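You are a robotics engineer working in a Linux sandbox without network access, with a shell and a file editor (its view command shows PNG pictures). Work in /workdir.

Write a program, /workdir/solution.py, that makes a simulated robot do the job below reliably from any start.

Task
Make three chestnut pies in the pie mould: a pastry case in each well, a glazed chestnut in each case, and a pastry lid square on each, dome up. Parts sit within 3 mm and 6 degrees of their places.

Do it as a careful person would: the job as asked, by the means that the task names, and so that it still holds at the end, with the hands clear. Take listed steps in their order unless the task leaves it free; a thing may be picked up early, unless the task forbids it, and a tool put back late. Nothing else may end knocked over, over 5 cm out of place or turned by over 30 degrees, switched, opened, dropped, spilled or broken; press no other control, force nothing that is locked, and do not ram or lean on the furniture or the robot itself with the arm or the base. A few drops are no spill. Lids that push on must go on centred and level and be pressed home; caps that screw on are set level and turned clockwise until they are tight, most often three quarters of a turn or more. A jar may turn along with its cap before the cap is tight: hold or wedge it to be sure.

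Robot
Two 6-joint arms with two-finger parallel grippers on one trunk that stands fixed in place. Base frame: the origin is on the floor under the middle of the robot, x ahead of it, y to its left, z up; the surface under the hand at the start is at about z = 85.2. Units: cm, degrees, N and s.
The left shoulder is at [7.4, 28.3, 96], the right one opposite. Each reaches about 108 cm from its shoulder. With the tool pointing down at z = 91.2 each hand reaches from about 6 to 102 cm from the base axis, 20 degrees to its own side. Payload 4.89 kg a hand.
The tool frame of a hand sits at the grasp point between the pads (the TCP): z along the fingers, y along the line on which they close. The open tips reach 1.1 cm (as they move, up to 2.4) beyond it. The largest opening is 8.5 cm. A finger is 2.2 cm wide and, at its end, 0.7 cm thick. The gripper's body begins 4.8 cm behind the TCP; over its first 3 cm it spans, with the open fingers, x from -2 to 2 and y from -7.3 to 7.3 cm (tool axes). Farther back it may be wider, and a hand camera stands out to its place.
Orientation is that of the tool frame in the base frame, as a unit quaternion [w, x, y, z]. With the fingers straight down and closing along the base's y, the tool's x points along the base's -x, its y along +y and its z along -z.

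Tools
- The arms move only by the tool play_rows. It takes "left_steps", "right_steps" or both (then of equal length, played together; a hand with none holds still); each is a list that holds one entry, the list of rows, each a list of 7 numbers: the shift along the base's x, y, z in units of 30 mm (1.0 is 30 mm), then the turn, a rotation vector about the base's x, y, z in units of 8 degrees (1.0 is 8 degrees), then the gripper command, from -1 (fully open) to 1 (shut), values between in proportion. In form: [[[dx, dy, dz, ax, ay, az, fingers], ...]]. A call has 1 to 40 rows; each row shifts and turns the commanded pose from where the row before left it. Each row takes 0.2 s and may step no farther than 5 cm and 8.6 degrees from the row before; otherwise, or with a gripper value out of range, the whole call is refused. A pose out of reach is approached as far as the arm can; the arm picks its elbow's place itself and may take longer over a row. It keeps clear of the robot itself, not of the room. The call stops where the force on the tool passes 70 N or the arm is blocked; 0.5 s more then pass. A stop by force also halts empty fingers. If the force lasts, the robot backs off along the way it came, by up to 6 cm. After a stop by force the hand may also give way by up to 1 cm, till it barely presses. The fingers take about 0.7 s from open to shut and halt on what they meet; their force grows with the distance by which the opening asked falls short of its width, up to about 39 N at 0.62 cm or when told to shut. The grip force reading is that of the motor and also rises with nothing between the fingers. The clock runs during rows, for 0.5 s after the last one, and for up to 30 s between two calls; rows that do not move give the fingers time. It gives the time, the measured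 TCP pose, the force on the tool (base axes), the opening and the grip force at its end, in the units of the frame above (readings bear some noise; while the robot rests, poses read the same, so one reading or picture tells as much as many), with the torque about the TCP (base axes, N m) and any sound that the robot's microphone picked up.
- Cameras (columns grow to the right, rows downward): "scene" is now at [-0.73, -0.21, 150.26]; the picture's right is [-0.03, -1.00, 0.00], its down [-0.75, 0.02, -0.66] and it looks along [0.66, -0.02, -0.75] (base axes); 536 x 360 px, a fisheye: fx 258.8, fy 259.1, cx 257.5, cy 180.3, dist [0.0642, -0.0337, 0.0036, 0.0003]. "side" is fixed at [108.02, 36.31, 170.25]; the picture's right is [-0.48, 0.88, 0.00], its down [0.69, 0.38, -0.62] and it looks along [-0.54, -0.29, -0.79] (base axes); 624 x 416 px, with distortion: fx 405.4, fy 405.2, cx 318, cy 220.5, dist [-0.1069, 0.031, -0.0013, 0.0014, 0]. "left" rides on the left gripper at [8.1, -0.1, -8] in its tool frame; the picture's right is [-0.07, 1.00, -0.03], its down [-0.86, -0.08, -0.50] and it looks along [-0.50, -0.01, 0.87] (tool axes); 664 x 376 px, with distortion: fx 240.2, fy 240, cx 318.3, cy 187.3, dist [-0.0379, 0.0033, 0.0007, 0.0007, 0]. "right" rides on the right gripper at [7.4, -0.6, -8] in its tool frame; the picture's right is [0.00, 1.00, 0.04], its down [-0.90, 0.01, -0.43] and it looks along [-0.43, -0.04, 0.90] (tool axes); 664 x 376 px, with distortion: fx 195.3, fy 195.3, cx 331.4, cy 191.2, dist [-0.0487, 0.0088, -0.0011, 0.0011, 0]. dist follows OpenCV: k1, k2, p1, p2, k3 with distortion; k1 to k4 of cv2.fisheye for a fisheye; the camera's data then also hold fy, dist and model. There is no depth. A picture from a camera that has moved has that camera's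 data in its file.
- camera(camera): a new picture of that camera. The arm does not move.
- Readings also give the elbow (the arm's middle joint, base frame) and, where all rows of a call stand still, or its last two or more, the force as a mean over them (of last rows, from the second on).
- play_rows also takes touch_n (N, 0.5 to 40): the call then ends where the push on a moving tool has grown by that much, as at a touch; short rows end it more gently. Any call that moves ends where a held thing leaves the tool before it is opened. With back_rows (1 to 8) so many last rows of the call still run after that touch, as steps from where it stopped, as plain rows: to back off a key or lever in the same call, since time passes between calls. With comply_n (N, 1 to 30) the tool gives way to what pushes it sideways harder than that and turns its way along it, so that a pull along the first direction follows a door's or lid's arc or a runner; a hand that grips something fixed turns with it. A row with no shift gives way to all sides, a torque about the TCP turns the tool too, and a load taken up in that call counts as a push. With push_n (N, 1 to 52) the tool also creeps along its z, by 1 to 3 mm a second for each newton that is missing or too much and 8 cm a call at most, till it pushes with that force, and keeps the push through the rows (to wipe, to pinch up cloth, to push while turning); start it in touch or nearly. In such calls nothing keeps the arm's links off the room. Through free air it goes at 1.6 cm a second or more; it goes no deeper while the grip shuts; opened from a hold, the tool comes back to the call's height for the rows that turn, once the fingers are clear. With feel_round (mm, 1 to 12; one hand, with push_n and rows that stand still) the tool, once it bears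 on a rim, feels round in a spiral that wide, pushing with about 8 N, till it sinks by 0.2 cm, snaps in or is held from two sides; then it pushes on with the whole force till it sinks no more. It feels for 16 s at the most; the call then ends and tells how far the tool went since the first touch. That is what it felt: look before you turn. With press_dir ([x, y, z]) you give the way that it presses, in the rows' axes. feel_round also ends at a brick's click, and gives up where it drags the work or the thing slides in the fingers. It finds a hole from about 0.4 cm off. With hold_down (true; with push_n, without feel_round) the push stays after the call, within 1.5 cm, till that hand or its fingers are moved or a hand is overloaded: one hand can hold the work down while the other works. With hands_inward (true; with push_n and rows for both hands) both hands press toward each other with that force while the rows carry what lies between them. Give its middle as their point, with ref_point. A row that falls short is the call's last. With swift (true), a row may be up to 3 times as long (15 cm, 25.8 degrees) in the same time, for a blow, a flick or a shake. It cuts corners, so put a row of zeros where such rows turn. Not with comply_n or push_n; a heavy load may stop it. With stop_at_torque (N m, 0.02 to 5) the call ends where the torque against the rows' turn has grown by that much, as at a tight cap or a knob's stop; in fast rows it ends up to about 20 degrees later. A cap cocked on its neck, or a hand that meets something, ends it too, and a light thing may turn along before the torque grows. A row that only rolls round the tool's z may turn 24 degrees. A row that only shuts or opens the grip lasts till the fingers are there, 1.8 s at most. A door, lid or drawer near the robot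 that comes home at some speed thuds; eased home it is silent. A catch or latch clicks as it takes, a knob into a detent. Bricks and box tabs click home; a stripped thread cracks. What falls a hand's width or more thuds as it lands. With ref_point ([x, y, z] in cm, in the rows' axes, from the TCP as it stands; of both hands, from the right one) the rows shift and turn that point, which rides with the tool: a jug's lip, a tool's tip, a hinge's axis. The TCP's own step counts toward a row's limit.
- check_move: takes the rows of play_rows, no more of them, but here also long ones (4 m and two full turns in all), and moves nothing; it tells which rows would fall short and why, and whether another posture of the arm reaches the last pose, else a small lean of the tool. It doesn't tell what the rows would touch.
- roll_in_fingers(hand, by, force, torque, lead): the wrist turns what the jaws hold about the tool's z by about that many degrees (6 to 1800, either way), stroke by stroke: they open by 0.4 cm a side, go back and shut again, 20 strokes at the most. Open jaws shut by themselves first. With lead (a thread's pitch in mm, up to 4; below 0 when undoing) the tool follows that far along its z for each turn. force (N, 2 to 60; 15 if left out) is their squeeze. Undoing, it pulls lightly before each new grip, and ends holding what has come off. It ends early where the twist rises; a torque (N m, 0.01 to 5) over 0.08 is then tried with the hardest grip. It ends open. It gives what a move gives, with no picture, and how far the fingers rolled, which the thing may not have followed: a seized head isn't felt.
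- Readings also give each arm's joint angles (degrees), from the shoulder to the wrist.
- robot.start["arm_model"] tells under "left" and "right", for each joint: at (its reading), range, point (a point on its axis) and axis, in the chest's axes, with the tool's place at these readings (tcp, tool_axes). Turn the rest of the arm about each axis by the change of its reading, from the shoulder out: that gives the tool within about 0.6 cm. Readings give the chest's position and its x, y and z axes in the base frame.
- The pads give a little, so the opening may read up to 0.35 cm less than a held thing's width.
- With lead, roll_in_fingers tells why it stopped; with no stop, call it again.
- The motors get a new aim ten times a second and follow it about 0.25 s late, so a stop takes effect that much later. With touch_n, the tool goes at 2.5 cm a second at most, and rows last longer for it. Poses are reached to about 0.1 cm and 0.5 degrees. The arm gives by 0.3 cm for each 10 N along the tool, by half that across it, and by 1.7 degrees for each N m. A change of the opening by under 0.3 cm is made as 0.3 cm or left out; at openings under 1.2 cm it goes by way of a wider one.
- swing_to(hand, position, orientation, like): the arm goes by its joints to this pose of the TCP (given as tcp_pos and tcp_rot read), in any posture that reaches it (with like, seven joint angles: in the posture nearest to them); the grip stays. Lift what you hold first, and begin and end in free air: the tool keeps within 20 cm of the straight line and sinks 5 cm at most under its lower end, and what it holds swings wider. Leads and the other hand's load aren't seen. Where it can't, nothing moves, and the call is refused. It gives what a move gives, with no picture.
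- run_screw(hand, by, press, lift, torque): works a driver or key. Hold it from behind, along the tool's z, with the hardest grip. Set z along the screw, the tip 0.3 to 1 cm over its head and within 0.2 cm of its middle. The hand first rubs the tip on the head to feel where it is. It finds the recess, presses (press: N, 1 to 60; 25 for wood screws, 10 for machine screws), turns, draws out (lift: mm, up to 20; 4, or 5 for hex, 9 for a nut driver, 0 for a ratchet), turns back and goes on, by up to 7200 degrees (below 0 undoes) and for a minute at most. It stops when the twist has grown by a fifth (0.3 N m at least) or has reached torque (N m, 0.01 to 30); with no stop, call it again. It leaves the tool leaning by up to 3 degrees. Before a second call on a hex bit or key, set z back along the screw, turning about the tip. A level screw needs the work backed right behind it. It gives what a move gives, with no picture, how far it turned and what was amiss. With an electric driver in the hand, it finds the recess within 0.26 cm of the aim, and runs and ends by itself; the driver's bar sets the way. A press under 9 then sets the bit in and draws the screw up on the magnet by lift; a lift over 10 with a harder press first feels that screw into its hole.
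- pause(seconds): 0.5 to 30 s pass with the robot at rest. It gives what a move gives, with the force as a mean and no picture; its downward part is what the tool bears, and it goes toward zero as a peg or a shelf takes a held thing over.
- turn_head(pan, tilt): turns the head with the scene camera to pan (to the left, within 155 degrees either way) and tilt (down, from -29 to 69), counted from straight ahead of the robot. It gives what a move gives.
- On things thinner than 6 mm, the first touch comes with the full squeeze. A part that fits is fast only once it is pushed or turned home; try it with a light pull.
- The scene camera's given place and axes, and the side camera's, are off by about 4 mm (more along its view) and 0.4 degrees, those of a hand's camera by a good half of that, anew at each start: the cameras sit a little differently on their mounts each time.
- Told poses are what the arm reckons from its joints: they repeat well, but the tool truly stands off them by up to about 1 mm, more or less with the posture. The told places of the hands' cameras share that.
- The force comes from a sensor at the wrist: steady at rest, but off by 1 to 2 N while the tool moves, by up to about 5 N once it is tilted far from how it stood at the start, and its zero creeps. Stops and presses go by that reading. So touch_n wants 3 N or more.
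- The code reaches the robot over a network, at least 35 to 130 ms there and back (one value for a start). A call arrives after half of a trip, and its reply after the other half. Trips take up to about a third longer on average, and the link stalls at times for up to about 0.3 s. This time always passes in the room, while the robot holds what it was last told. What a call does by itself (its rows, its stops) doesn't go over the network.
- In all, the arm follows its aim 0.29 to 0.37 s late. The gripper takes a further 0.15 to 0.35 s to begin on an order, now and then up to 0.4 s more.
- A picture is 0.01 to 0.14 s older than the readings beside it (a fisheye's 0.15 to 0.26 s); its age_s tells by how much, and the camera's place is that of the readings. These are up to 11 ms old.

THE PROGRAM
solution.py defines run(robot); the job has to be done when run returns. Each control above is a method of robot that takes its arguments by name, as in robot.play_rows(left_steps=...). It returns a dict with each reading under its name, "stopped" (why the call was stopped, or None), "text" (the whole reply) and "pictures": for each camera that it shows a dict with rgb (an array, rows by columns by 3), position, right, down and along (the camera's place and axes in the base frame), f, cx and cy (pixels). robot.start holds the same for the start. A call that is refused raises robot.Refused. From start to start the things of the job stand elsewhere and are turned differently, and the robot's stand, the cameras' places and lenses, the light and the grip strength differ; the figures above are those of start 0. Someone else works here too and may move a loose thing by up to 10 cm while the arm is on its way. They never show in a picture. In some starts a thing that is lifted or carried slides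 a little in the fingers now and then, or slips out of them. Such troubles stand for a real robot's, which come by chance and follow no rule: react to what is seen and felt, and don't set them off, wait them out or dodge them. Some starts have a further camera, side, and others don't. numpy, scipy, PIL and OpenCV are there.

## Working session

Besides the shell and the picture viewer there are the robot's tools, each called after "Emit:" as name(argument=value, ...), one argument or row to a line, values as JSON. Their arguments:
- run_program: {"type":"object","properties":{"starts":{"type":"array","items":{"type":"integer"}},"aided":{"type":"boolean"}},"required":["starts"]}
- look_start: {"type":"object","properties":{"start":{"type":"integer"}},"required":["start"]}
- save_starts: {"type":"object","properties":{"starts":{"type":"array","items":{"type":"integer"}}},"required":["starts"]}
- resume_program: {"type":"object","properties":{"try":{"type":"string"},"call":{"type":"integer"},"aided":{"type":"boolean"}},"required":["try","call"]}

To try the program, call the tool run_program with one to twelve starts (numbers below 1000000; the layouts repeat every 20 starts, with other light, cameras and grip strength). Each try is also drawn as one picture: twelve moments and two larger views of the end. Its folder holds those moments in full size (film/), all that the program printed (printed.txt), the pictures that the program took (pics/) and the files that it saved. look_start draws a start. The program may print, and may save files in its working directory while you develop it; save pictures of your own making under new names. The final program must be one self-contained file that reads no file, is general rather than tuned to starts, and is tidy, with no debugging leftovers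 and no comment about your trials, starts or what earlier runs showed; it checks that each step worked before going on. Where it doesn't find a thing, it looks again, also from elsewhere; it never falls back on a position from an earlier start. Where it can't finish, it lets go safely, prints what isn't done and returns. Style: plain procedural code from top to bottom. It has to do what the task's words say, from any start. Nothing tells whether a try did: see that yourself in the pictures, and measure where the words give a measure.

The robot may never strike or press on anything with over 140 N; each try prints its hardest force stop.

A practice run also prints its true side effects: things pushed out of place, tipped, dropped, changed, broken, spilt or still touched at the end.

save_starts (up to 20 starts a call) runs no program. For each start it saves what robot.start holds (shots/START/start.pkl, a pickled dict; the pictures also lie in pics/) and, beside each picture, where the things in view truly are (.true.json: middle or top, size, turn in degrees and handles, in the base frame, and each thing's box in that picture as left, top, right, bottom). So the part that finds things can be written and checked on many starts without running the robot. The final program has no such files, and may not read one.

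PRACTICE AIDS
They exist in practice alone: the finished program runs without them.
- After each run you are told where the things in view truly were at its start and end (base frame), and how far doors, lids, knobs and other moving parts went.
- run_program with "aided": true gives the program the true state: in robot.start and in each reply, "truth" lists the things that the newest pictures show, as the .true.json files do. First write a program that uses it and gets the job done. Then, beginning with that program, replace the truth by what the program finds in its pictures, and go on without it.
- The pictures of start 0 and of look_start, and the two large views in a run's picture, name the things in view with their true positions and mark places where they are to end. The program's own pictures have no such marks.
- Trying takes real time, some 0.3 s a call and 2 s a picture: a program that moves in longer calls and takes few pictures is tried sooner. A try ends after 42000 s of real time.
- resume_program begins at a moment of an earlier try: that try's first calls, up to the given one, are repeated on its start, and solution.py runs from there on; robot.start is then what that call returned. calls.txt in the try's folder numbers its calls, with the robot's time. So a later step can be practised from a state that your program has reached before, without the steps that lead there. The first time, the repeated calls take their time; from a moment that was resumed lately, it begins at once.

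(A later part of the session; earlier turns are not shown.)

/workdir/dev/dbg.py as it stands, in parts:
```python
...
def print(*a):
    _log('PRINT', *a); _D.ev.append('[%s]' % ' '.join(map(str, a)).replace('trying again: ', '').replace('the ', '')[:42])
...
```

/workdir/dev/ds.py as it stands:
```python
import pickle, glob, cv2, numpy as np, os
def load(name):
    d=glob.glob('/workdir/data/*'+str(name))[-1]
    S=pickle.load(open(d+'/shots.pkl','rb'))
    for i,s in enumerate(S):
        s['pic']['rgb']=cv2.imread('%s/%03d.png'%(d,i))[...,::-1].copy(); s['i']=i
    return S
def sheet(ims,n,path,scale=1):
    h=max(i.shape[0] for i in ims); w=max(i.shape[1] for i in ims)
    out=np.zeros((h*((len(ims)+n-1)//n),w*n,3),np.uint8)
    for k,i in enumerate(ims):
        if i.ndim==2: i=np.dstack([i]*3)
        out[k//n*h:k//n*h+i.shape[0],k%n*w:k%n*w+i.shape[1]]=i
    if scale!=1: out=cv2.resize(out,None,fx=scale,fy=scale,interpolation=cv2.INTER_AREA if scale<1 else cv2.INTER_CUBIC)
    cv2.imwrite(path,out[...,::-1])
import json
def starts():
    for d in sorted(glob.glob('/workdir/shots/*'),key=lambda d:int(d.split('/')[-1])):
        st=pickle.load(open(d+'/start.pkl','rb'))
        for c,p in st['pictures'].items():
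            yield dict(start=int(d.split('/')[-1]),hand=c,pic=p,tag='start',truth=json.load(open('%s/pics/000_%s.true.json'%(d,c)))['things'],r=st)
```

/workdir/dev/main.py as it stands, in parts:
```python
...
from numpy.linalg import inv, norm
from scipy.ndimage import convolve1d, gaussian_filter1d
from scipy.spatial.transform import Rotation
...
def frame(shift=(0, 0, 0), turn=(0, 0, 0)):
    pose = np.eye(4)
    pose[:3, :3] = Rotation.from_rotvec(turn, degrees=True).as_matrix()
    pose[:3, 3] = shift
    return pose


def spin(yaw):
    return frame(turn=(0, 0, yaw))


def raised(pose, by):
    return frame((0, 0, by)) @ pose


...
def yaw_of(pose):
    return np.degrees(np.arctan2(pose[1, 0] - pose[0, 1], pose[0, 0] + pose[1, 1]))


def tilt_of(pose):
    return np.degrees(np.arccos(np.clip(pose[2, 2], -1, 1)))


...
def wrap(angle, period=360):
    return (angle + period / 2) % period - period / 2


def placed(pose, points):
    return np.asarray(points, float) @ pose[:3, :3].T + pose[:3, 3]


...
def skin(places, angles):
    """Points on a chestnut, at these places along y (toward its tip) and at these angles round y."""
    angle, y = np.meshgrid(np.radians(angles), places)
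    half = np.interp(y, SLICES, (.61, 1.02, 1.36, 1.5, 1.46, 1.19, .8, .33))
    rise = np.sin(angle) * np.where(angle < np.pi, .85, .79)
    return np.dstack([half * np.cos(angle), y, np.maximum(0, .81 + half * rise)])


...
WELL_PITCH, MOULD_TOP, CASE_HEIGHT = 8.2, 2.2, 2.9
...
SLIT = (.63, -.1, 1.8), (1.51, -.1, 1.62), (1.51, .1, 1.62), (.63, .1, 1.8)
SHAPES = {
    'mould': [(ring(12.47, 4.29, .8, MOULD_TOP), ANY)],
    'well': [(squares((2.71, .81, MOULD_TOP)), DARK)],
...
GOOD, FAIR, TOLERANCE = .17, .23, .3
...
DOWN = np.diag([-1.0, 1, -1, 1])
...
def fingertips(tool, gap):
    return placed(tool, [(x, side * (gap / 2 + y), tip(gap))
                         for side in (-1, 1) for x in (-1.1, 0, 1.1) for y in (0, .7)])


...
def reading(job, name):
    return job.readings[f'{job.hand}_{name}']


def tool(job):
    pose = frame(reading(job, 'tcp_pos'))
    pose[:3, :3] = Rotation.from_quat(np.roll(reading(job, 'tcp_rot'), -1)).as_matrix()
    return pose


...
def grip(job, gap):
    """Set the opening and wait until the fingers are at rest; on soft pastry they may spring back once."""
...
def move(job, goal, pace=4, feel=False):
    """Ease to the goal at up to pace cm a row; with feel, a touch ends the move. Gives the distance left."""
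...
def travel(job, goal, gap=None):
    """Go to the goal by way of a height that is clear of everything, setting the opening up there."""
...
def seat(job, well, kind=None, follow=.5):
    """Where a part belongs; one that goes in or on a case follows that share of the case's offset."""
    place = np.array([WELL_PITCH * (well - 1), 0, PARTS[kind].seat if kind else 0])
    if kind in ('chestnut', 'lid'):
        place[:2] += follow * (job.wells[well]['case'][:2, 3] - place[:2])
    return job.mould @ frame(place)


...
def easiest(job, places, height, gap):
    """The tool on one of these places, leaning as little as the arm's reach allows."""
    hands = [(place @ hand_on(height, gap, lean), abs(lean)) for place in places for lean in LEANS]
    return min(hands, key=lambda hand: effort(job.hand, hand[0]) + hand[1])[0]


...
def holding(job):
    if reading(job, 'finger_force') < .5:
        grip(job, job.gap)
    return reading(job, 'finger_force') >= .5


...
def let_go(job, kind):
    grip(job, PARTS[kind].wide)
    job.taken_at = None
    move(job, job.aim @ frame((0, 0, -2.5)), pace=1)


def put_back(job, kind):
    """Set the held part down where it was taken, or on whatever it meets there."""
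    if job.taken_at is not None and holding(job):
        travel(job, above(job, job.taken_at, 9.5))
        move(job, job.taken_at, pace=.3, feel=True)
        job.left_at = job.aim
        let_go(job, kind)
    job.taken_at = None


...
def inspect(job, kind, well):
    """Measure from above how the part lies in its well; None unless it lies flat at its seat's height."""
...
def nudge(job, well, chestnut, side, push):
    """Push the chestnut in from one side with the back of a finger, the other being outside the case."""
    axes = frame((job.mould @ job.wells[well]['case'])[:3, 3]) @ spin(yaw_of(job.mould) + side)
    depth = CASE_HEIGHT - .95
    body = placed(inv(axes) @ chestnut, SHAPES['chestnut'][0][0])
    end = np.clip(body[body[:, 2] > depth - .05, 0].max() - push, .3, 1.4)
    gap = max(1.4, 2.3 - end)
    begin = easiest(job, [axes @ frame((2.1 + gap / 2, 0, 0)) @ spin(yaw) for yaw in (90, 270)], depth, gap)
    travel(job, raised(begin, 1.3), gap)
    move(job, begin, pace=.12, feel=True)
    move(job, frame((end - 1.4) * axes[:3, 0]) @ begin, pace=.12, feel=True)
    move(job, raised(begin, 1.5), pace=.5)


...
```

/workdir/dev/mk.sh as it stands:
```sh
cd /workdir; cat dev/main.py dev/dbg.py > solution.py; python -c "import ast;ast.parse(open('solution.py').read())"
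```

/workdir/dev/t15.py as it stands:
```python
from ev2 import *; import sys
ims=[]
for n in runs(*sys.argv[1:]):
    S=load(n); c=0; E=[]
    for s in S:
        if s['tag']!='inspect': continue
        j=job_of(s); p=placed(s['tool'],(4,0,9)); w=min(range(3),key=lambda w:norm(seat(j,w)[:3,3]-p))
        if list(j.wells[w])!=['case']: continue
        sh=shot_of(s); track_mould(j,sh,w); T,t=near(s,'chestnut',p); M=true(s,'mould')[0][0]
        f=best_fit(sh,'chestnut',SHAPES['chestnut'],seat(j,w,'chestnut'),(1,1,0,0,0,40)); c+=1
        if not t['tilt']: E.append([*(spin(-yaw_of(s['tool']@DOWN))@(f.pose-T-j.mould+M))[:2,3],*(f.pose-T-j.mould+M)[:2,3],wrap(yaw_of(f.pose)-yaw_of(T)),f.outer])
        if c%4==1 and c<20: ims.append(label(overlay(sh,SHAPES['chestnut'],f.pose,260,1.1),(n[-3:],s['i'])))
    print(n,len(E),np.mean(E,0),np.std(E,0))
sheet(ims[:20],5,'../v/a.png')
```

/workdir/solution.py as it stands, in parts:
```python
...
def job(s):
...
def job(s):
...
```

```bash
cd /workdir/dev && sed -i 's/stripes = np.sign(gaussian_filter1d(sample(shot.maps\[DARK\], pixels), .8, order=2, mode=.nearest.))/stripes = np.sign(convolve1d(sample(shot.maps[DARK], pixels), (1, 1, -4, 1, 1)))/; s/from scipy.ndimage import convolve1d, gaussian_filter1d/from scipy.ndimage import convolve1d/' main.py && grep -n "stripes =" main.py && python t15.py 024
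cat > e11.py <<'E'

_R=[]
def _nudge(job, well, side, end, z):
    axes = frame((job.mould @ job.wells[well]['case'])[:3, 3]) @ spin(yaw_of(job.mould) + side)
    depth = z + .4; wall = 2.1 - .31 * (1.55 - z)
    gap = max(1.4, 2.3 - end)
    begin = easiest(job, [axes @ frame((wall + gap / 2, 0, 0)) @ spin(yaw) for yaw in (90, 270)], depth, gap)
    travel(job, raised(begin, 1.5), gap); grip(job, gap)
    l1 = move(job, begin, pace=.12, feel=True); f1 = reading(job, 'ft_force')
    l2 = move(job, frame((min(end,wall-.7) - wall + .7) * axes[:3, 0]) @ begin, pace=.12, feel=True); f2 = reading(job, 'ft_force')
    T = tool(job); g = reading(job, 'finger_gap')
    move(job, raised(begin, 1.5), pace=.5)
    return dict(l=(l1, l2), f=(f1, f2), tips=placed(inv(axes), fingertips(T, g)), lean=tilt_of(begin @ DOWN), g=(gap, g))
_check = check
def check(job, kind, well, limit=GOOD):
    if kind != 'chestnut': return _check(job, kind, well, limit)
    rng = np.random.default_rng(well)
    pose = inspect(job, kind, well)
    for k in range(12):
        if pose is None: break
        case = job.wells[well]['case'].copy(); rel = (inv(job.mould) @ pose - case)[:2, 3]
        axis = k % 2; side = 90 * axis + (180 if rel[axis] < 0 else 0); z = (1.55, 1.4, 1.55, 1.4, 1.4, 1.55)[k // 2]
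        body = placed(spin(yaw_of(pose) - yaw_of(job.mould) - side), np.vstack(skin(np.linspace(-1.39, 1.41, 57), range(0, 181, 3))))
        r = body[body[:, 2] > z + .2, 0].max(); end = r - rng.uniform(.1, .22)
        d = _nudge(job, well, side, end, z); before = inv(job.mould) @ pose
        pose = inspect(job, kind, well)
        if pose is None: break
        _R.append(dict(d, well=well, k=k, side=side, z=z, r=r, end=end, before=before, case0=case, after=inv(job.mould) @ pose, case1=job.wells[well]['case'].copy(), hand=job.hand))
        pickle.dump(_R, open('nudges.pkl', 'wb'))
    job.wells[well][kind] = inv(job.mould) @ seat(job, well, kind)
    return True
def review(job, kind):
    if kind == 'chestnut': raise RuntimeError('enough')
    return []
E
cat main.py dbg.py e11.py > ../solution.py
```

```text
293:    stripes = np.sign(convolve1d(sample(shot.maps[DARK], pixels), (1, 1, -4, 1, 1)))
024_start200 16 [-0.06 -0.02 -0.05  0.04 -6.92  0.52] [ 0.06  0.06  0.04  0.07 28.8   0.07]
024_start201 17 [ 0.01 -0.01 -0.04 -0.06 -1.03  0.65] [0.06 0.06 0.05 0.02 2.72 0.07]
024_start208 23 [-0.07  0.05 -0.02  0.08  0.7   0.92] [0.04 0.04 0.03 0.05 2.14 0.04]
024_start219 13 [-0.    0.01 -0.    0.02 -0.03  0.67] [0.04 0.04 0.04 0.04 5.66 0.07]
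```

Emit:
run_program(
  starts=[208,203,205],
  aided=true,
)

```text
start 208: the program ran to its end; ended at 1013 s after 551 calls; force stops 0; side effects: none; picture: runs/026_start208/film.png
truly, at the start (base frame, cm): pie mould middle [61.7, 1.0, 86.1], turned 49.0 degrees; pastry case middle [62.8, 32.8, 86.8], turned 122.0 degrees; glazed chestnut middle [45.7, 8.7, 86.5], turned 89.0 degrees; pastry lid middle [66.9, 28.1, 86.5], turned -140.0 degrees; pastry case middle [57.0, 21.6, 86.4], turned -35.0 degrees; glazed chestnut middle [44.4, 15.7, 86.5], turned -41.0 degrees; pastry lid middle [74.1, 23.7, 86.5], turned -51.0 degrees; pastry case middle [42.5, -16.2, 87.0], turned -72.0 degrees; glazed chestnut middle [41.9, 11.1, 86.5], turned -74.0 degrees; pastry lid middle [78.3, 14.8, 86.5], turned 165.0 degrees; blue board middle [37.3, -10.8, 85.3], turned 46.0 degrees; shallow chestnut dish middle [45.3, 12.4, 85.8], turned 35.0 degrees; green board middle [73.6, 21.7, 85.3], turned 45.0 degrees; scale power button middle [87.0, 26.8, 86.7], slid to -0.0 (shut 0.0, open 0.2); kitchen scale middle [92.6, 30.1, 86.1], turned -10.0 degrees
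truly, at the end (base frame, cm): pie mould middle [61.7, 1.0, 86.1], turned 49.0 degrees; pastry case middle [67.1, 7.1, 86.8], turned 139.0 degrees; glazed chestnut middle [67.0, 7.2, 86.8], turned 60.0 degrees; pastry lid middle [66.9, 28.1, 86.5], turned -140.0 degrees; pastry case middle [61.7, 0.9, 86.8], turned -41.0 degrees; glazed chestnut middle [61.7, 0.9, 86.8], turned -119.0 degrees; pastry lid middle [74.1, 23.7, 86.5], turned -51.0 degrees; pastry case middle [56.3, -5.4, 86.8], turned -41.0 degrees; glazed chestnut middle [56.4, -5.4, 86.8], turned -119.0 degrees; pastry lid middle [78.3, 14.8, 86.5], turned 165.0 degrees; green board middle [73.6, 21.7, 85.3], turned 45.0 degrees; small pan support middle [85.6, -10.8, 87.6], turned 46.0 degrees; shallow chestnut dish middle [45.3, 12.4, 85.8], turned 35.0 degrees; scale power button middle [87.0, 26.8, 86.7], slid to -0.0 (shut 0.0, open 0.2); scale tare button middle [96.6, 26.0, 86.7], slid to -0.0 (shut 0.0, open 0.2); kitchen scale middle [92.6, 30.1, 86.1], turned -10.0 degrees
truly, parts that move: scale power button slides from 0 (shut) to 2 (open) mm: -0 at the start, -0 to -0 on the way, -0 at the end; scale tare button slides from 0 (shut) to 2 (open) mm: -0 at the start, -0 to -0 on the way, -0 at the end
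M ca C F ca ca ch D ch D ch ch ch [giving up: enough] [not done: no lid at its place in well 1] [not done: no lid at its place in well 2] [not done: no lid at its place in well 3]
BAD 0.20 0.11 0.13 | 0.21/y12 0.11/y12 0.08/y11 | -- -- -- | 72 pics

start 203: the program ran to its end; ended at 1028 s after 557 calls; force stops 0; side effects: none; picture: runs/026_start203/film.png
truly, at the start (base frame, cm): pie mould middle [69.1, -5.7, 87.1], turned 43.0 degrees; pastry case middle [69.6, 27.9, 88.0], turned 55.0 degrees; glazed chestnut middle [55.7, -2.2, 87.5], turned -118.0 degrees; pastry lid middle [46.7, -14.2, 87.5], turned 118.0 degrees; pastry case middle [53.3, -21.2, 88.0], turned -102.0 degrees; glazed chestnut middle [53.2, 2.7, 87.5], turned 172.0 degrees; pastry lid middle [64.7, 22.1, 87.5], turned 145.0 degrees; pastry case middle [82.8, 15.2, 88.0], turned 118.0 degrees; glazed chestnut middle [50.8, -1.3, 87.5], turned 43.0 degrees; pastry lid middle [40.9, -5.6, 87.5], turned -42.0 degrees; green board middle [45.6, -15.0, 86.3], turned 38.0 degrees; blue board middle [75.0, 19.8, 86.3], turned 55.0 degrees; shallow chestnut dish middle [53.8, -1.3, 86.8], turned 49.0 degrees
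truly, at the end (base frame, cm): pie mould middle [68.7, -11.9, 87.1], turned 42.0 degrees; pastry case middle [62.6, -17.3, 87.8], turned 42.0 degrees; glazed chestnut middle [62.4, -17.6, 87.8], turned -138.0 degrees; pastry lid middle [46.7, -14.2, 87.5], turned 118.0 degrees; pastry case middle [68.6, -11.9, 87.8], turned -138.0 degrees; glazed chestnut middle [68.4, -12.0, 87.8], turned -141.0 degrees; pastry lid middle [64.6, 22.1, 87.5], turned 145.0 degrees; pastry case middle [74.8, -6.3, 87.8], turned 42.0 degrees; glazed chestnut middle [74.7, -6.2, 87.8], turned 47.0 degrees; pastry lid middle [40.9, -5.6, 87.5], turned -42.0 degrees; small pan support middle [95.1, -15.7, 88.7], turned 34.0 degrees; blue board middle [75.0, 19.8, 86.3], turned 55.0 degrees; shallow chestnut dish middle [53.8, -1.3, 86.8], turned 49.0 degrees; scale power button middle [95.1, 20.3, 87.8], slid to -0.0 (shut 0.0, open 0.2); green board middle [45.6, -15.0, 86.3], turned 38.0 degrees; large pan support middle [92.5, -35.2, 88.6], turned 77.0 degrees
truly, parts that move: scale power button slides from 0 (shut) to 2 (open) mm: -0 at the start, -0 to -0 on the way, -0 at the end; scale tare button slides from 0 (shut) to 2 (open) mm: -0 at the start, -0 to -0 on the way, -0 at the end
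M ca C F F ca ca ch ch D ch ch D ch [giving up: enough] [not done: no lid at its place in well 1] [not done: no lid at its place in well 2] [not done: no lid at its place in well 3]
BAD 0.10 0.11 0.13 | 0.30 0.32 0.24/y5 | -- -- -- | 75 pics

start 205: the program ran to its end; ended at 1010 s after 535 calls; force stops 0; side effects: none; picture: runs/026_start205/film.png
truly, at the start (base frame, cm): pie mould middle [59.0, -3.2, 85.5], turned 78.0 degrees; pastry case middle [44.4, 9.7, 85.8], turned 55.0 degrees; glazed chestnut middle [41.3, -2.8, 85.9], turned 132.0 degrees; pastry lid middle [42.4, -20.6, 85.9], turned -40.0 degrees; pastry case middle [47.3, 21.6, 86.4], turned 54.0 degrees; glazed chestnut middle [39.2, 1.9, 85.9], turned 68.0 degrees; pastry lid middle [50.8, -22.5, 85.9], turned -39.0 degrees; pastry case middle [58.6, -23.5, 86.4], turned 168.0 degrees; glazed chestnut middle [37.3, -5.0, 85.9], turned 47.0 degrees; pastry lid middle [56.2, 21.0, 85.9], turned -107.0 degrees; blue board middle [46.3, 21.6, 84.7], turned 87.0 degrees; green board middle [50.8, -22.5, 84.7], turned 80.0 degrees; kitchen scale middle [61.4, 40.4, 85.5], turned 118.0 degrees; scale power button middle [67.5, 37.9, 86.1], slid to -0.0 (shut 0.0, open 0.2); scale tare button middle [62.3, 46.0, 86.1], slid to -0.0 (shut 0.0, open 0.2); shallow chestnut dish middle [38.9, -2.5, 85.2], turned 70.0 degrees
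truly, at the end (base frame, cm): pie mould middle [59.0, -3.2, 85.5], turned 78.0 degrees; pastry case middle [60.8, 4.8, 86.2], turned 79.0 degrees; glazed chestnut middle [58.8, -3.3, 86.2], turned 85.0 degrees; pastry lid middle [42.4, -20.6, 85.9], turned -40.0 degrees; pastry case middle [59.0, -3.2, 86.2], turned 78.0 degrees; glazed chestnut middle [60.7, 4.8, 86.2], turned 91.0 degrees; pastry lid middle [50.8, -22.5, 85.9], turned -39.0 degrees; pastry case middle [57.4, -11.4, 86.2], turned 168.0 degrees; glazed chestnut middle [57.4, -11.2, 86.2], turned 79.0 degrees; pastry lid middle [56.2, 21.0, 85.9], turned -107.0 degrees; green board middle [50.8, -22.5, 84.7], turned 80.0 degrees; shallow chestnut dish middle [38.9, -2.5, 85.2], turned 70.0 degrees; small pan support middle [83.2, 4.6, 87.0], turned 71.0 degrees; blue board middle [46.3, 21.6, 84.7], turned 87.0 degrees; large pan support middle [98.7, -11.4, 87.0], turned 113.0 degrees
truly, parts that move: scale power button slides from 0 (shut) to 2 (open) mm: -0 at the start, -0 to -0 on the way, -0 at the end; scale tare button slides from 0 (shut) to 2 (open) mm: -0 at the start, -0 to -0 on the way, -0 at the end
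M ca C F ca ca ch D ch ch touch ch [giving up: enough] [not done: no lid at its place in well 1] [not done: no lid at its place in well 2] [not done: no lid at its place in well 3]
BAD 0.18 0.05 0.18 | 0.09/y12 0.23/y6 0.07 | -- -- -- | 70 pics
```

```bash
cd /workdir/dev && cat > t19.py <<'E'
from ev2 import *; import sys
for d in sorted(glob.glob('/workdir/runs/%s*'%sys.argv[1])):
    R=pickle.load(open(d+'/nudges.pkl','rb')); print(d); rows=[]
    for r in R:
        A=inv(frame(r['case0'][:3,3])@spin(r['side'])); b=(A@r['before']); a=A@r['after']; c=(A@r['case1'])[:2,3]
        if r['k']==0: print('  drop',r['hand'],(spin(-yaw_of(b))@b)[:2,3],'%.0f'%wrap(yaw_of(b),90))
        face=wrap(-yaw_of(b)); t=r['tips']; t=t[np.argsort(t[:,0])[:3]].mean(0)
        rows.append((round(face/90)%4,r['z'],'w%d k%2d s%3d f%4.0f z%.2f r%.2f  b %5.2f want %5.2f got %5.2f  side %5.2f dyaw%3.0f case %5.2f %5.2f  tip %5.2f %5.2f F %.1f %.1f'%(r['well'],r['k'],r['side'],face,r['z'],r['r'],b[0,3],r['end']-r['r'],a[0,3],(a-b)[1,3],wrap(yaw_of(a)-yaw_of(b)),*c,t[0]-r['end'],t[2]-.4-r['z'],r['f'][0][2],norm(r['f'][1]))))
    for r in sorted(rows): print('  ',r[2])
E
python t19.py 026
```

```text
/workdir/runs/026_start203
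  drop left [-0.37  0.01] 5
  drop left [-0.5  0.2] 10
  drop left [-0.38 -0.21] 4
   w0 k 2 s180 f   3 z1.40 r1.14  b  0.29 want -0.10 got  0.08  side -0.02 dyaw  6 case  0.03  0.01  tip  0.07  0.00 F 0.0 0.6
   w0 k 8 s180 f  -5 z1.40 r1.20  b  0.26 want -0.17 got -0.03  side -0.01 dyaw  1 case -0.02 -0.00  tip -0.08  0.02 F -0.1 1.8
   w1 k 2 s180 f   3 z1.40 r1.13  b  0.19 want -0.12 got  0.08  side -0.03 dyaw  1 case -0.00  0.00  tip  0.03  0.03 F 0.1 0.8
   w1 k 8 s180 f   6 z1.40 r1.12  b  0.28 want -0.17 got -0.01  side -0.02 dyaw -9 case -0.01 -0.00  tip  0.00 -0.00 F -0.1 0.8
   w2 k 2 s  0 f   4 z1.40 r1.13  b  0.08 want -0.20 got -0.09  side -0.02 dyaw  8 case -0.00 -0.00  tip  0.04  0.00 F -0.1 0.8
   w2 k 6 s  0 f  -5 z1.40 r1.21  b  0.16 want -0.12 got  0.09  side  0.02 dyaw  3 case  0.02  0.01  tip  0.06  0.05 F -0.5 0.7
   w2 k 8 s  0 f  -4 z1.40 r1.19  b  0.12 want -0.13 got  0.03  side -0.01 dyaw -3 case -0.01 -0.01  tip  0.00  0.04 F -0.6 0.5
   w0 k 4 s180 f  10 z1.55 r0.92  b  0.09 want -0.20 got -0.17  side  0.04 dyaw 21 case -0.00  0.01  tip  0.01 -0.02 F 0.3 0.4
   w1 k 4 s180 f  12 z1.55 r0.90  b  0.16 want -0.14 got  0.07  side -0.09 dyaw -6 case  0.00 -0.00  tip  0.03  0.07 F 0.2 0.4
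   w2 k10 s  0 f  -1 z1.55 r1.01  b  0.07 want -0.17 got -0.05  side  0.01 dyaw -0 case  0.00  0.01  tip -0.03  0.01 F -0.4 0.5
   w0 k 3 s270 f  87 z1.40 r0.91  b  0.05 want -0.10 got -0.03  side -0.04 dyaw-13 case -0.01 -0.00  tip  0.04  0.01 F 0.4 0.4
   w0 k 9 s270 f  85 z1.40 r0.92  b  0.16 want -0.21 got  0.07  side  0.12 dyaw 17 case -0.00 -0.01  tip  0.06  0.01 F -0.2 0.9
   w1 k 3 s270 f  92 z1.40 r0.91  b  0.18 want -0.21 got -0.10  side -0.09 dyaw-10 case -0.00 -0.00  tip -0.02  0.02 F 0.0 0.7
   w1 k 7 s270 f  93 z1.40 r0.91  b  0.16 want -0.15 got -0.08  side -0.01 dyaw -3 case  0.00  0.00  tip -0.03  0.03 F 0.2 0.9
   w2 k 3 s 90 f  86 z1.40 r0.91  b  0.08 want -0.11 got -0.03  side -0.01 dyaw -6 case -0.00  0.00  tip -0.02  0.00 F -0.6 0.8
   w2 k 7 s 90 f  82 z1.40 r0.91  b  0.16 want -0.11 got  0.11  side -0.04 dyaw -5 case -0.01  0.01  tip -0.02  0.07 F -0.5 1.2
   w2 k 9 s 90 f  89 z1.40 r0.91  b  0.13 want -0.18 got -0.00  side -0.03 dyaw  1 case -0.00  0.00  tip  0.07  0.04 F -0.4 0.4
   w0 k 5 s270 f  79 z1.55 r0.69  b  0.02 want -0.21 got -0.05  side  0.01 dyaw -7 case -0.00 -0.00  tip  0.05 -0.00 F -0.9 0.6
   w1 k11 s270 f  92 z1.55 r0.67  b  0.18 want -0.16 got -0.15  side -0.08 dyaw -5 case -0.00 -0.00  tip  0.04 -0.01 F -1.1 0.9
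   w0 k 6 s  0 f 176 z1.40 r1.13  b  0.18 want -0.17 got -0.33  side  0.04 dyaw-21 case  0.01  0.01  tip  0.01  0.02 F -0.2 0.6
   w1 k 6 s  0 f-174 z1.40 r1.21  b  0.03 want -0.20 got -0.28  side -0.02 dyaw  3 case -0.01 -0.01  tip -0.01 -0.00 F -0.1 0.5
   w0 k 0 s  0 f 175 z1.55 r0.96  b  0.37 want -0.18 got -0.30  side  0.01 dyaw -5 case -0.01  0.01  tip  0.03  0.03 F 0.8 1.8
   w0 k10 s  0 f 158 z1.55 r0.86  b  0.14 want -0.20 got -0.35  side  0.10 dyaw-33 case -0.00  0.00  tip  0.06  0.05 F -0.4 1.0
   w1 k 0 s  0 f 170 z1.55 r0.92  b  0.53 want -0.16 got -0.22  side  0.20 dyaw-26 case -0.04 -0.01  tip  0.05  0.07 F 2.3 2.2
   w1 k10 s  0 f-175 z1.55 r1.04  b  0.07 want -0.19 got -0.19  side -0.01 dyaw  2 case  0.03  0.00  tip  0.02  0.04 F -0.8 0.5
   w2 k 0 s180 f 176 z1.55 r0.97  b  0.37 want -0.13 got -0.06  side -0.04 dyaw -3 case -0.02 -0.01  tip  0.05  0.05 F -0.6 1.8
   w2 k 4 s180 f-179 z1.55 r1.01  b  0.07 want -0.17 got -0.19  side  0.02 dyaw -1 case  0.01  0.01  tip  0.05 -0.01 F -1.1 0.7
   w0 k 7 s 90 f -74 z1.40 r1.32  b  0.09 want -0.19 got -0.17  side -0.06 dyaw 21 case -0.01  0.02  tip  0.04  0.03 F -0.5 0.5
   w1 k 9 s 90 f -75 z1.40 r1.32  b  0.09 want -0.10 got -0.17  side -0.06 dyaw 10 case -0.01  0.00  tip -0.04 -0.02 F 0.9 0.8
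   w0 k 1 s 90 f -91 z1.55 r1.19  b  0.02 want -0.13 got -0.08  side  0.01 dyaw -4 case -0.00  0.01  tip  0.02  0.06 F 0.0 0.4
   w1 k 1 s 90 f -74 z1.55 r1.18  b  0.09 want -0.21 got -0.21  side  0.01 dyaw 12 case  0.00 -0.00  tip  0.03  0.04 F -0.4 0.5
   w1 k 5 s 90 f -72 z1.55 r1.19  b  0.19 want -0.15 got -0.15  side -0.11 dyaw 12 case -0.01 -0.01  tip  0.06 -0.02 F 0.4 0.3
   w2 k 1 s270 f -91 z1.55 r1.19  b  0.21 want -0.14 got -0.05  side  0.04 dyaw -5 case  0.04  0.00  tip  0.03  0.05 F -0.7 0.2
   w2 k 5 s270 f -87 z1.55 r1.19  b  0.03 want -0.19 got -0.16  side -0.02 dyaw  8 case -0.01  0.01  tip  0.00 -0.03 F -0.7 1.2
   w2 k11 s270 f -91 z1.55 r1.19  b  0.01 want -0.12 got -0.12  side -0.03 dyaw  5 case  0.01 -0.00  tip  0.02  0.00 F -0.9 0.5
/workdir/runs/026_start205
  drop left [-0.57 -0.28] 7
  drop left [-0.44 -0.18] 7
  drop left [-0.12 -0.04] 4
   w0 k 2 s180 f  -7 z1.40 r1.22  b  0.09 want -0.10 got -0.04  side  0.05 dyaw  4 case -0.01 -0.00  tip  0.01  0.07 F 0.9 1.1
   w0 k 6 s180 f -11 z1.40 r1.24  b  0.25 want -0.17 got -0.06  side  0.05 dyaw  0 case -0.03  0.00  tip -0.00  0.05 F 1.8 2.4
   w1 k 2 s180 f  -2 z1.40 r1.18  b  0.22 want -0.12 got -0.06  side -0.02 dyaw  7 case -0.01 -0.00  tip -0.01  0.05 F 0.8 1.4
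   w1 k 6 s180 f  -1 z1.40 r1.17  b  0.26 want -0.20 got -0.07  side  0.00 dyaw  2 case -0.02 -0.00  tip  0.03  0.01 F 0.8 3.9
   w2 k 2 s180 f   4 z1.40 r1.13  b  0.22 want -0.20 got -0.12  side  0.06 dyaw  3 case -0.01 -0.01  tip  0.00  0.03 F 0.3 1.1
   w2 k 6 s180 f   6 z1.40 r1.12  b  0.31 want -0.12 got  0.06  side  0.01 dyaw-10 case  0.01 -0.00  tip -0.01  0.06 F 3.0 4.0
   w2 k 8 s180 f   3 z1.40 r1.14  b  0.00 want -0.13 got -0.08  side -0.01 dyaw  2 case -0.02 -0.00  tip -0.02  0.04 F 0.0 0.5
   w0 k10 s180 f  -8 z1.55 r1.07  b  0.14 want -0.20 got -0.10  side  0.06 dyaw  7 case  0.00  0.00  tip -0.01  0.01 F 1.0 0.6
   w1 k10 s180 f  -3 z1.55 r1.03  b  0.21 want -0.19 got -0.14  side  0.00 dyaw  7 case  0.01  0.01  tip  0.03 -0.05 F 0.7 0.8
   w0 k 3 s270 f  79 z1.40 r0.91  b  0.27 want -0.10 got  0.07  side  0.01 dyaw -0 case  0.00  0.02  tip  0.05  0.04 F 1.5 1.3
   w0 k 7 s270 f  79 z1.40 r0.91  b  0.02 want -0.19 got -0.03  side -0.01 dyaw -1 case  0.00  0.00  tip  0.06  0.02 F 0.8 1.9
   w1 k 3 s270 f  81 z1.40 r0.91  b  0.18 want -0.21 got -0.01  side -0.04 dyaw -4 case  0.03 -0.00  tip  0.06  0.03 F 1.5 1.0
   w1 k 7 s270 f  87 z1.40 r0.91  b  0.16 want -0.15 got  0.11  side -0.01 dyaw  5 case -0.01  0.00  tip  0.23  0.02 F 3.2 1.8
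   w1 k 9 s270 f  88 z1.40 r0.91  b  0.10 want -0.10 got -0.01  side -0.02 dyaw  1 case -0.01 -0.00  tip  0.00  0.03 F 0.1 1.4
   w2 k 3 s270 f  91 z1.40 r0.91  b  0.20 want -0.11 got -0.08  side  0.01 dyaw  1 case -0.01  0.01  tip -0.04  0.06 F 0.1 1.3
   w2 k 7 s270 f 106 z1.40 r0.91  b  0.24 want -0.11 got -0.02  side  0.04 dyaw 13 case  0.01 -0.00  tip  0.01  0.06 F 0.9 0.9
   w0 k 5 s270 f  81 z1.55 r0.69  b  0.07 want -0.21 got -0.03  side  0.01 dyaw  2 case -0.00  0.00  tip  0.08  0.02 F 0.2 0.5
   w0 k11 s270 f  75 z1.55 r0.70  b  0.18 want -0.10 got  0.06  side -0.05 dyaw -2 case -0.00 -0.02  tip  0.05  0.01 F 0.6 0.8
   w2 k11 s270 f  95 z1.55 r0.68  b  0.18 want -0.12 got  0.01  side -0.02 dyaw -1 case  0.00 -0.05  tip  0.06  0.05 F 0.3 2.6
   w0 k 8 s  0 f 170 z1.40 r1.09  b  0.01 want -0.17 got -0.16  side  0.00 dyaw -3 case  0.00 -0.00  tip -0.01  0.04 F 0.4 1.6
   w1 k 8 s  0 f 173 z1.40 r1.11  b  0.03 want -0.17 got -0.17  side  0.01 dyaw -6 case  0.02 -0.01  tip  0.03  0.02 F 0.6 2.7
   w0 k 0 s  0 f 173 z1.55 r0.94  b  0.53 want -0.18 got -0.12  side -0.00 dyaw  4 case -0.03 -0.00  tip -0.03  0.07 F 2.3 3.0
   w0 k 4 s  0 f 169 z1.55 r0.90  b  0.02 want -0.20 got -0.26  side  0.00 dyaw -2 case -0.00 -0.00  tip  0.02  0.02 F 0.5 1.6
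   w1 k 0 s  0 f 173 z1.55 r0.94  b  0.41 want -0.16 got -0.25  side -0.08 dyaw -7 case -0.01 -0.00  tip -0.04  0.05 F 1.9 1.2
   w1 k 4 s  0 f 176 z1.55 r0.96  b  0.01 want -0.14 got -0.27  side  0.00 dyaw  1 case  0.02  0.00  tip  0.02 -0.04 F 0.2 1.1
   w2 k 0 s  0 f 176 z1.55 r0.97  b  0.11 want -0.13 got -0.23  side -0.02 dyaw -8 case  0.02  0.00  tip  0.05  0.01 F 0.9 2.5
   w2 k 4 s  0 f 180 z1.55 r1.00  b  0.10 want -0.17 got -0.26  side -0.00 dyaw -4 case  0.03  0.00  tip  0.07 -0.01 F 0.5 0.8
   w2 k10 s  0 f-173 z1.55 r1.06  b  0.07 want -0.17 got -0.16  side -0.01 dyaw  2 case  0.00  0.00  tip  0.01  0.06 F 0.3 0.8
   w0 k 9 s 90 f -98 z1.40 r1.30  b  0.04 want -0.21 got -0.12  side -0.02 dyaw  1 case  0.00  0.00  tip -0.00  0.03 F 1.0 0.5
   w2 k 9 s 90 f -90 z1.40 r1.29  b  0.03 want -0.18 got -0.17  side -0.01 dyaw -7 case  0.00 -0.00  tip  0.02  0.06 F 0.4 0.7
   w0 k 1 s 90 f-102 z1.55 r1.18  b  0.35 want -0.13 got -0.18  side  0.02 dyaw -4 case  0.03  0.03  tip -0.05 -0.05 F -0.2 0.8
   w1 k 1 s 90 f -90 z1.55 r1.19  b  0.16 want -0.21 got -0.19  side -0.01 dyaw  2 case  0.01  0.01  tip  0.06  0.00 F 0.5 0.8
   w1 k 5 s 90 f -95 z1.55 r1.19  b  0.04 want -0.15 got -0.15  side -0.03 dyaw -4 case  0.01  0.00  tip  0.04 -0.02 F 0.7 0.9
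   w1 k11 s 90 f-100 z1.55 r1.18  b  0.01 want -0.16 got -0.19  side -0.02 dyaw -1 case  0.00 -0.00  tip -0.03  0.01 F 0.8 0.9
   w2 k 1 s 90 f -86 z1.55 r1.19  b  0.03 want -0.14 got -0.11  side -0.02 dyaw  0 case  0.02  0.01  tip  0.02  0.06 F 0.0 1.1
   w2 k 5 s 90 f -87 z1.55 r1.19  b  0.06 want -0.19 got -0.22  side  0.01 dyaw -3 case  0.00 -0.01  tip  0.03 -0.07 F 0.4 0.5
/workdir/runs/026_start208
  drop left [-0.52 -0.04] 16
  drop left [-0.46 -0.04] 9
  drop left [-0.57 -0.28] 9
   w0 k 2 s180 f -14 z1.40 r1.26  b  0.05 want -0.10 got  0.05  side  0.00 dyaw  0 case  0.01 -0.01  tip  0.03  0.02 F 0.4 1.7
   w0 k 6 s180 f -16 z1.40 r1.26  b  0.04 want -0.17 got  0.07  side  0.03 dyaw -1 case  0.03  0.03  tip  0.04  0.00 F 0.9 0.5
   w0 k 8 s180 f -15 z1.40 r1.26  b  0.04 want -0.17 got  0.07  side -0.02 dyaw -0 case  0.06 -0.00  tip  0.02 -0.00 F 0.9 0.5
   w1 k 2 s180 f  -6 z1.40 r1.21  b  0.20 want -0.12 got  0.05  side -0.01 dyaw  5 case  0.03 -0.01  tip -0.01  0.02 F 1.0 0.8
   w1 k 6 s180 f  -8 z1.40 r1.22  b  0.29 want -0.20 got  0.03  side -0.01 dyaw  3 case  0.06  0.00  tip  0.00  0.04 F 0.8 0.9
   w2 k 2 s  0 f  -7 z1.40 r1.22  b  0.01 want -0.20 got -0.04  side  0.02 dyaw  1 case -0.00  0.01  tip  0.05 -0.01 F 0.8 0.8
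   w2 k 6 s  0 f -11 z1.40 r1.24  b  0.28 want -0.12 got  0.03  side  0.04 dyaw -2 case -0.01  0.01  tip  0.03  0.06 F 1.6 2.9
   w2 k 8 s  0 f  -9 z1.40 r1.23  b  0.01 want -0.13 got  0.02  side -0.02 dyaw -4 case  0.01 -0.01  tip  0.10  0.00 F 0.6 0.6
   w0 k 4 s180 f -13 z1.55 r1.09  b  0.07 want -0.20 got  0.09  side -0.03 dyaw  2 case  0.05 -0.00  tip  0.08  0.00 F 0.7 1.1
   w0 k10 s180 f -14 z1.55 r1.10  b  0.01 want -0.20 got  0.02  side -0.01 dyaw  4 case  0.08 -0.00  tip -0.02  0.06 F 0.2 1.0
   w1 k10 s180 f -12 z1.55 r1.09  b  0.30 want -0.19 got -0.02  side -0.01 dyaw  2 case -0.00 -0.00  tip  0.01 -0.03 F 0.7 0.9
   w2 k10 s  0 f -10 z1.55 r1.08  b  0.03 want -0.17 got -0.02  side -0.01 dyaw -0 case  0.01 -0.00  tip  0.04  0.04 F 0.9 0.6
   w0 k 3 s270 f  75 z1.40 r0.91  b  0.12 want -0.10 got  0.12  side -0.03 dyaw -2 case  0.02 -0.00  tip  0.00  0.04 F 0.2 0.9
   w0 k 9 s270 f  75 z1.40 r0.91  b  0.01 want -0.21 got -0.04  side  0.02 dyaw -1 case -0.01  0.02  tip  0.03  0.01 F 0.2 1.7
   w1 k 3 s270 f  79 z1.40 r0.91  b  0.18 want -0.21 got -0.03  side  0.03 dyaw -0 case  0.01 -0.00  tip  0.03 -0.02 F 0.5 1.8
   w1 k 7 s270 f  79 z1.40 r0.91  b  0.14 want -0.15 got  0.04  side  0.00 dyaw -1 case  0.03  0.00  tip  0.03  0.03 F 1.5 0.8
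   w1 k 9 s270 f  79 z1.40 r0.91  b  0.02 want -0.10 got  0.03  side -0.00 dyaw  0 case  0.00 -0.00  tip  0.05  0.02 F 0.1 0.4
   w2 k 3 s 90 f  81 z1.40 r0.91  b  0.17 want -0.11 got -0.04  side  0.01 dyaw  1 case -0.02  0.01  tip -0.02  0.05 F 1.1 1.0
   w2 k 7 s 90 f  81 z1.40 r0.91  b  0.16 want -0.11 got  0.02  side  0.04 dyaw -0 case -0.01  0.01  tip  0.04  0.02 F 1.3 1.7
   w2 k 9 s 90 f  85 z1.40 r0.92  b  0.03 want -0.18 got -0.03  side -0.01 dyaw  5 case  0.01  0.01  tip  0.04  0.00 F 0.5 1.0
   w0 k 5 s270 f  75 z1.55 r0.70  b  0.07 want -0.21 got  0.04  side  0.01 dyaw  1 case  0.06  0.01  tip  0.05  0.03 F 0.3 1.0
   w1 k11 s270 f  76 z1.55 r0.70  b  0.02 want -0.16 got  0.06  side -0.01 dyaw -1 case  0.04 -0.01  tip  0.04  0.02 F 0.4 0.6
   w1 k 8 s  0 f 170 z1.40 r1.09  b  0.04 want -0.17 got -0.31  side -0.01 dyaw  1 case -0.00  0.00  tip -0.03 -0.01 F 1.1 0.5
   w0 k 0 s  0 f 164 z1.55 r0.89  b  0.49 want -0.18 got -0.11  side -0.00 dyaw -1 case -0.06 -0.01  tip  0.11  0.06 F 2.4 3.0
   w1 k 0 s  0 f 171 z1.55 r0.93  b  0.45 want -0.16 got -0.20  side  0.05 dyaw  1 case  0.01  0.00  tip  0.04  0.07 F 0.6 0.4
   w1 k 4 s  0 f 170 z1.55 r0.91  b  0.02 want -0.14 got -0.29  side -0.02 dyaw -1 case  0.02  0.00  tip  0.02  0.02 F 0.4 0.4
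   w2 k 0 s180 f 171 z1.55 r0.93  b  0.52 want -0.13 got -0.04  side -0.10 dyaw  1 case -0.03 -0.01  tip  0.07  0.03 F 2.4 3.5
   w2 k 4 s180 f 170 z1.55 r0.91  b  0.04 want -0.17 got -0.29  side -0.00 dyaw -1 case -0.01 -0.01  tip -0.01 -0.06 F 0.5 1.1
   w0 k 7 s 90 f-104 z1.40 r1.32  b  0.02 want -0.19 got -0.05  side  0.01 dyaw  1 case -0.01  0.01  tip  0.06  0.00 F 0.8 0.6
   w0 k 1 s 90 f-105 z1.55 r1.18  b  0.19 want -0.13 got -0.08  side -0.01 dyaw -0 case  0.03 -0.02  tip  0.04  0.04 F 0.4 0.5
   w0 k11 s 90 f-107 z1.55 r1.19  b  0.04 want -0.10 got -0.05  side -0.01 dyaw -0 case  0.00 -0.01  tip  0.03  0.05 F 0.7 0.4
   w1 k 1 s 90 f-100 z1.55 r1.18  b  0.16 want -0.21 got -0.16  side -0.01 dyaw -4 case  0.02  0.00  tip  0.06  0.03 F 0.4 0.3
   w1 k 5 s 90 f -99 z1.55 r1.18  b  0.02 want -0.15 got -0.10  side -0.03 dyaw -2 case  0.04 -0.01  tip  0.07  0.03 F 0.9 0.5
   w2 k 1 s270 f-100 z1.55 r1.18  b  0.27 want -0.14 got -0.09  side -0.00 dyaw -3 case  0.07  0.01  tip -0.01 -0.04 F 0.7 0.8
   w2 k 5 s270 f -99 z1.55 r1.18  b  0.04 want -0.19 got -0.08  side -0.00 dyaw  2 case  0.05  0.01  tip  0.07  0.01 F 0.7 0.8
   w2 k11 s270 f-100 z1.55 r1.18  b  0.05 want -0.12 got -0.10  side -0.02 dyaw -0 case  0.05 -0.00  tip  0.01  0.03 F 0.8 0.5
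```

```bash
cd /workdir && for s in 026_start203 026_start205 026_start208 024_start200 024_start201 024_start219; do echo $s; grep -h "inspect ('case\|calibrated" runs/$s/log.txt | cut -c1-170; done; cd dev; python - <<'E'
from ev2 import *
X=[];Y=[];G=[]
for k,d in enumerate(sorted(glob.glob('/workdir/runs/026*'))):
    for r in pickle.load(open(d+'/nudges.pkl','rb')):
        A=inv(frame(r['case0'][:3,3])@spin(r['side'])); b=(A@r['before']); a=A@r['after']
        if r['z']>1.5 and (b-a)[0,3]>.06: X.append([1,b[0,0],b[0,1]]); Y.append(r['end']-a[0,3]); G.append(k)
X=np.array(X);Y=np.array(Y);G=np.array(G); p=np.linalg.lstsq(X,Y)[0]; e=Y-X@p; print(p,e.std(),abs(e).max(),[e[G==k].mean() for k in range(3)])
E
```

```text
026_start203
42    calibrated <69.07 -5.66 85.93 y42.6 t0.0> [ 0.02 -0.01 -0.04]
90    inspect ('case', 0) <-0.00 -0.02 0.40 y90.4 t0.0>  86.36 y132.4 t0.7> o0.96 i0.98 s1.00 TRUE [ 0.05  0.08 -0.05  0.91  0.  ]
123    inspect ('case', 1) <0.01 -0.01 0.40 y0.1 t0.0> 9 86.36 y42.1 t1.2> o0.93 i0.94 s1.00 TRUE [ 0.07  0.07 -0.05 -0.06  0.  ]
161    inspect ('case', 2) <0.04 0.05 0.40 y0.1 t0.0> 2 86.41 y42.0 t0.3> o0.85 i0.99 s1.00 TRUE [ 0.08  0.1  -0.05  0.11  0.  ]
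026_start205
40    calibrated <59.01 -3.23 84.30 y-101.5 t0.0> [ 0.12  0.02 -0.55]
77    inspect ('case', 0) <0.00 0.09 0.40 y-0.1 t0.0> 84.70 y-101.6 t1.0> o0.90 i0.87 s1.00 TRUE [ 0.    0.17 -0.05 -0.5   0.  ]
113    inspect ('case', 1) <-0.00 0.04 0.40 y90.0 t0.0>  84.75 y-11.4 t0.7> o1.00 i0.88 s1.00 TRUE [-0.    0.   -0.05 -0.5   0.  ]
147    inspect ('case', 2) <-0.00 0.05 0.40 y0.4 t0.0> 84.74 y-101.1 t0.6> o0.99 i0.93 s1.00 TRUE [ 0.06  0.05 -0.05  0.5   0.  ]
026_start208
41    calibrated <61.70 0.86 84.90 y49.3 t0.0> [-0.02  0.14 -0.2 ]
77    inspect ('case', 0) <0.10 0.03 0.40 y-0.1 t0.0> 9 85.29 y49.2 t0.8> o0.99 i0.97 s1.00 TRUE [ 0.04 -0.01 -0.05 -0.4   0.  ]
112    inspect ('case', 1) <-0.01 0.00 0.40 y90.3 t0.0>  85.33 y139.6 t0.9> o0.99 i0.98 s1.00 TRUE [-0.08 -0.07 -0.05  0.63  0.  ]
149    inspect ('case', 2) <-0.04 0.08 0.40 y0.3 t0.0> 8 85.33 y49.4 t1.5> o0.99 i0.95 s1.00 TRUE [-0.12 -0.03 -0.05 -0.23  0.  ]
024_start200
57    calibrated <66.39 -1.05 85.14 y-145.3 t0.0> [ 0.13  0.03 -0.08]
89    inspect ('case', 2) <-0.07 -0.08 0.40 y89.8 t0.0>  85.56 y-55.4 t0.8> o0.90 i0.84 s1.00 TRUE [-0.07 -0.05  0.05  0.17  0.  ]
121    inspect ('case', 1) <-0.02 -0.03 0.40 y0.1 t0.0> 85.57 y-145.1 t1.1> o0.86 i0.85 s1.00 TRUE [0.   0.   0.05 0.2  0.  ]
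156    inspect ('case', 0) <0.01 0.00 0.40 y0.4 t0.0> 85.54 y-144.9 t0.6> o0.80 i0.91 s1.00 TRUE [-0.01  0.09  0.05  0.28  0.  ]
157    inspect ('case', 0) <-0.00 0.00 0.40 y0.2 t0.0> 85.57 y-145.1 t0.8> o0.81 i0.85 s1.00 TRUE [-0.01  0.09  0.05  0.3   0.  ]
158    inspect ('case', 1) <-0.02 -0.05 0.40 y90.2 t0.0>  85.56 y-55.2 t1.1> o0.83 i0.85 s1.00 TRUE [0.   0.   0.05 0.34 0.  ]
160    inspect ('case', 2) <-0.07 -0.09 0.40 y-0.2 t0.0> 85.57 y-145.4 t0.6> o0.89 i0.91 s1.00 TRUE [-0.07 -0.04  0.05  0.22  0.  ]
024_start201
42    calibrated <71.32 -9.95 85.38 y47.8 t0.0> [ 0.15 -0.03  0.02]
82    inspect ('case', 0) <0.01 -0.02 0.40 y0.6 t0.0> 7 85.79 y48.5 t0.7> o0.91 i0.80 s1.00 TRUE [-0.01 -0.    0.05  1.05  0.  ]
122    inspect ('case', 1) <0.05 -0.00 0.40 y0.3 t0.0> 2 85.86 y48.2 t0.3> o0.86 i0.99 s1.00 TRUE [0.07 0.07 0.05 0.12 0.  ]
157    inspect ('case', 2) <0.06 0.03 0.40 y0.2 t0.0> 3 85.87 y48.0 t0.1> o0.84 i0.97 s1.00 TRUE [0.09 0.09 0.05 0.2  0.  ]
162    inspect ('case', 0) <-0.03 -0.00 0.40 y90.8 t0.0>  85.85 y138.7 t0.3> o0.94 i0.98 s1.00 TRUE [-0.01 -0.01  0.05  1.1   0.  ]
166    inspect ('case', 1) <0.05 0.01 0.40 y0.3 t0.0> 0 85.86 y48.3 t1.0> o0.88 i0.89 s1.00 TRUE [0.07 0.07 0.05 0.11 0.  ]
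168    inspect ('case', 2) <0.06 0.03 0.40 y0.2 t0.0> 1 85.84 y48.0 t0.8> o0.81 i0.94 s1.00 TRUE [0.09 0.08 0.05 0.14 0.  ]
024_start219
42    calibrated <83.80 -8.85 84.88 y-103.7 t0.0> [-0.06 -0.51  0.11]
76    inspect ('case', 2) <-0.01 0.08 0.40 y90.3 t0.0>  85.30 y-13.6 t0.6> o0.99 i0.85 s1.00 TRUE [-0.07  0.05 -0.05  0.86  0.  ]
113    inspect ('case', 1) <-0.01 0.05 0.40 y0.2 t0.0> 85.40 y-103.6 t0.7> o0.87 i0.99 s1.00 TRUE [ 0.    0.   -0.05  0.88  0.  ]
153    inspect ('case', 0) <-0.07 -0.03 0.40 y0.4 t0.0> 85.39 y-103.6 t0.5> o1.00 i0.93 s1.00 TRUE [-0.02 -0.09 -0.05  0.99  0.  ]
154    inspect ('case', 0) <-0.07 -0.03 0.40 y0.5 t0.0> 85.40 y-103.6 t0.5> o1.00 i0.95 s1.00 TRUE [-0.02 -0.09 -0.05  0.98  0.  ]
156    inspect ('case', 1) <-0.06 0.03 0.40 y0.3 t0.0> 85.40 y-103.7 t0.5> o0.99 i0.88 s1.00 TRUE [ 0.    0.   -0.05  0.93  0.  ]
161    inspect ('case', 2) <-0.04 0.08 0.40 y0.5 t0.0> 85.34 y-103.5 t0.5> o0.96 i0.86 s1.00 TRUE [-0.08  0.07 -0.05  0.99  0.  ]
[ 0.91 -0.09 -0.27] 0.0747806533051059 0.14032513404031388 [np.float64(0.00749817365604931), np.float64(0.016891328591967087), np.float64(-0.03319329744679122)]
```

```bash
cd /workdir/dev && python - <<'E'
s=open('main.py').read()
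s=s.replace('''    """Push the chestnut in from one side with the back of a finger, the other being outside the case."""
    axes = frame((job.mould @ job.wells[well]['case'])[:3, 3]) @ spin(yaw_of(job.mould) + side)
    depth = CASE_HEIGHT - .95
    body = placed(inv(axes) @ chestnut, SHAPES['chestnut'][0][0])
    end = np.clip(body[body[:, 2] > depth - .05, 0].max() - push, .3, 1.4)
    gap = max(1.4, 2.3 - end)
''','''    """Push the chestnut's crown in from one side with the back of a finger, the other being outside the case."""
    axes = frame((job.mould @ job.wells[well]['case'])[:3, 3]) @ spin(yaw_of(job.mould) + side)
    end = np.clip(placed(inv(axes) @ chestnut, CROWN)[0] + CROWN_RADIUS - push, .3, 1.4)
    gap, depth = max(1.4, 2.3 - end), CASE_HEIGHT - .95
''')
s=s.replace('''SHAPES = {
''','''CROWN, CROWN_RADIUS = (-.08, -.29, 1.55), .91
SHAPES = {
''')
s=s.replace('''        if kind == 'chestnut':
            grip(job, min(3.1, gap + .25))
            grip(job, 2.7)
            job.taken_at = None
        else:
            let_go(job, kind)
        return True
''','''        if kind == 'chestnut':
            release_in_case(job)
        else:
            let_go(job, kind)
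        return True
''')
s=s.replace('''def put_back(job, kind):''','''def release_in_case(job):
    """Let the chestnut down with the little opening that the case's mouth leaves, else from over the rim."""
    grip(job, min(3.1, reading(job, 'finger_gap') + .25))
    grip(job, 2.7)
    if holding(job):
        move(job, raised(job.aim, .7), pace=.3)
        let_go(job, 'chestnut')
    job.taken_at = None


def put_back(job, kind):''')
open('main.py','w').write(s)
E
sh mk.sh
```

```text
(no output)
```

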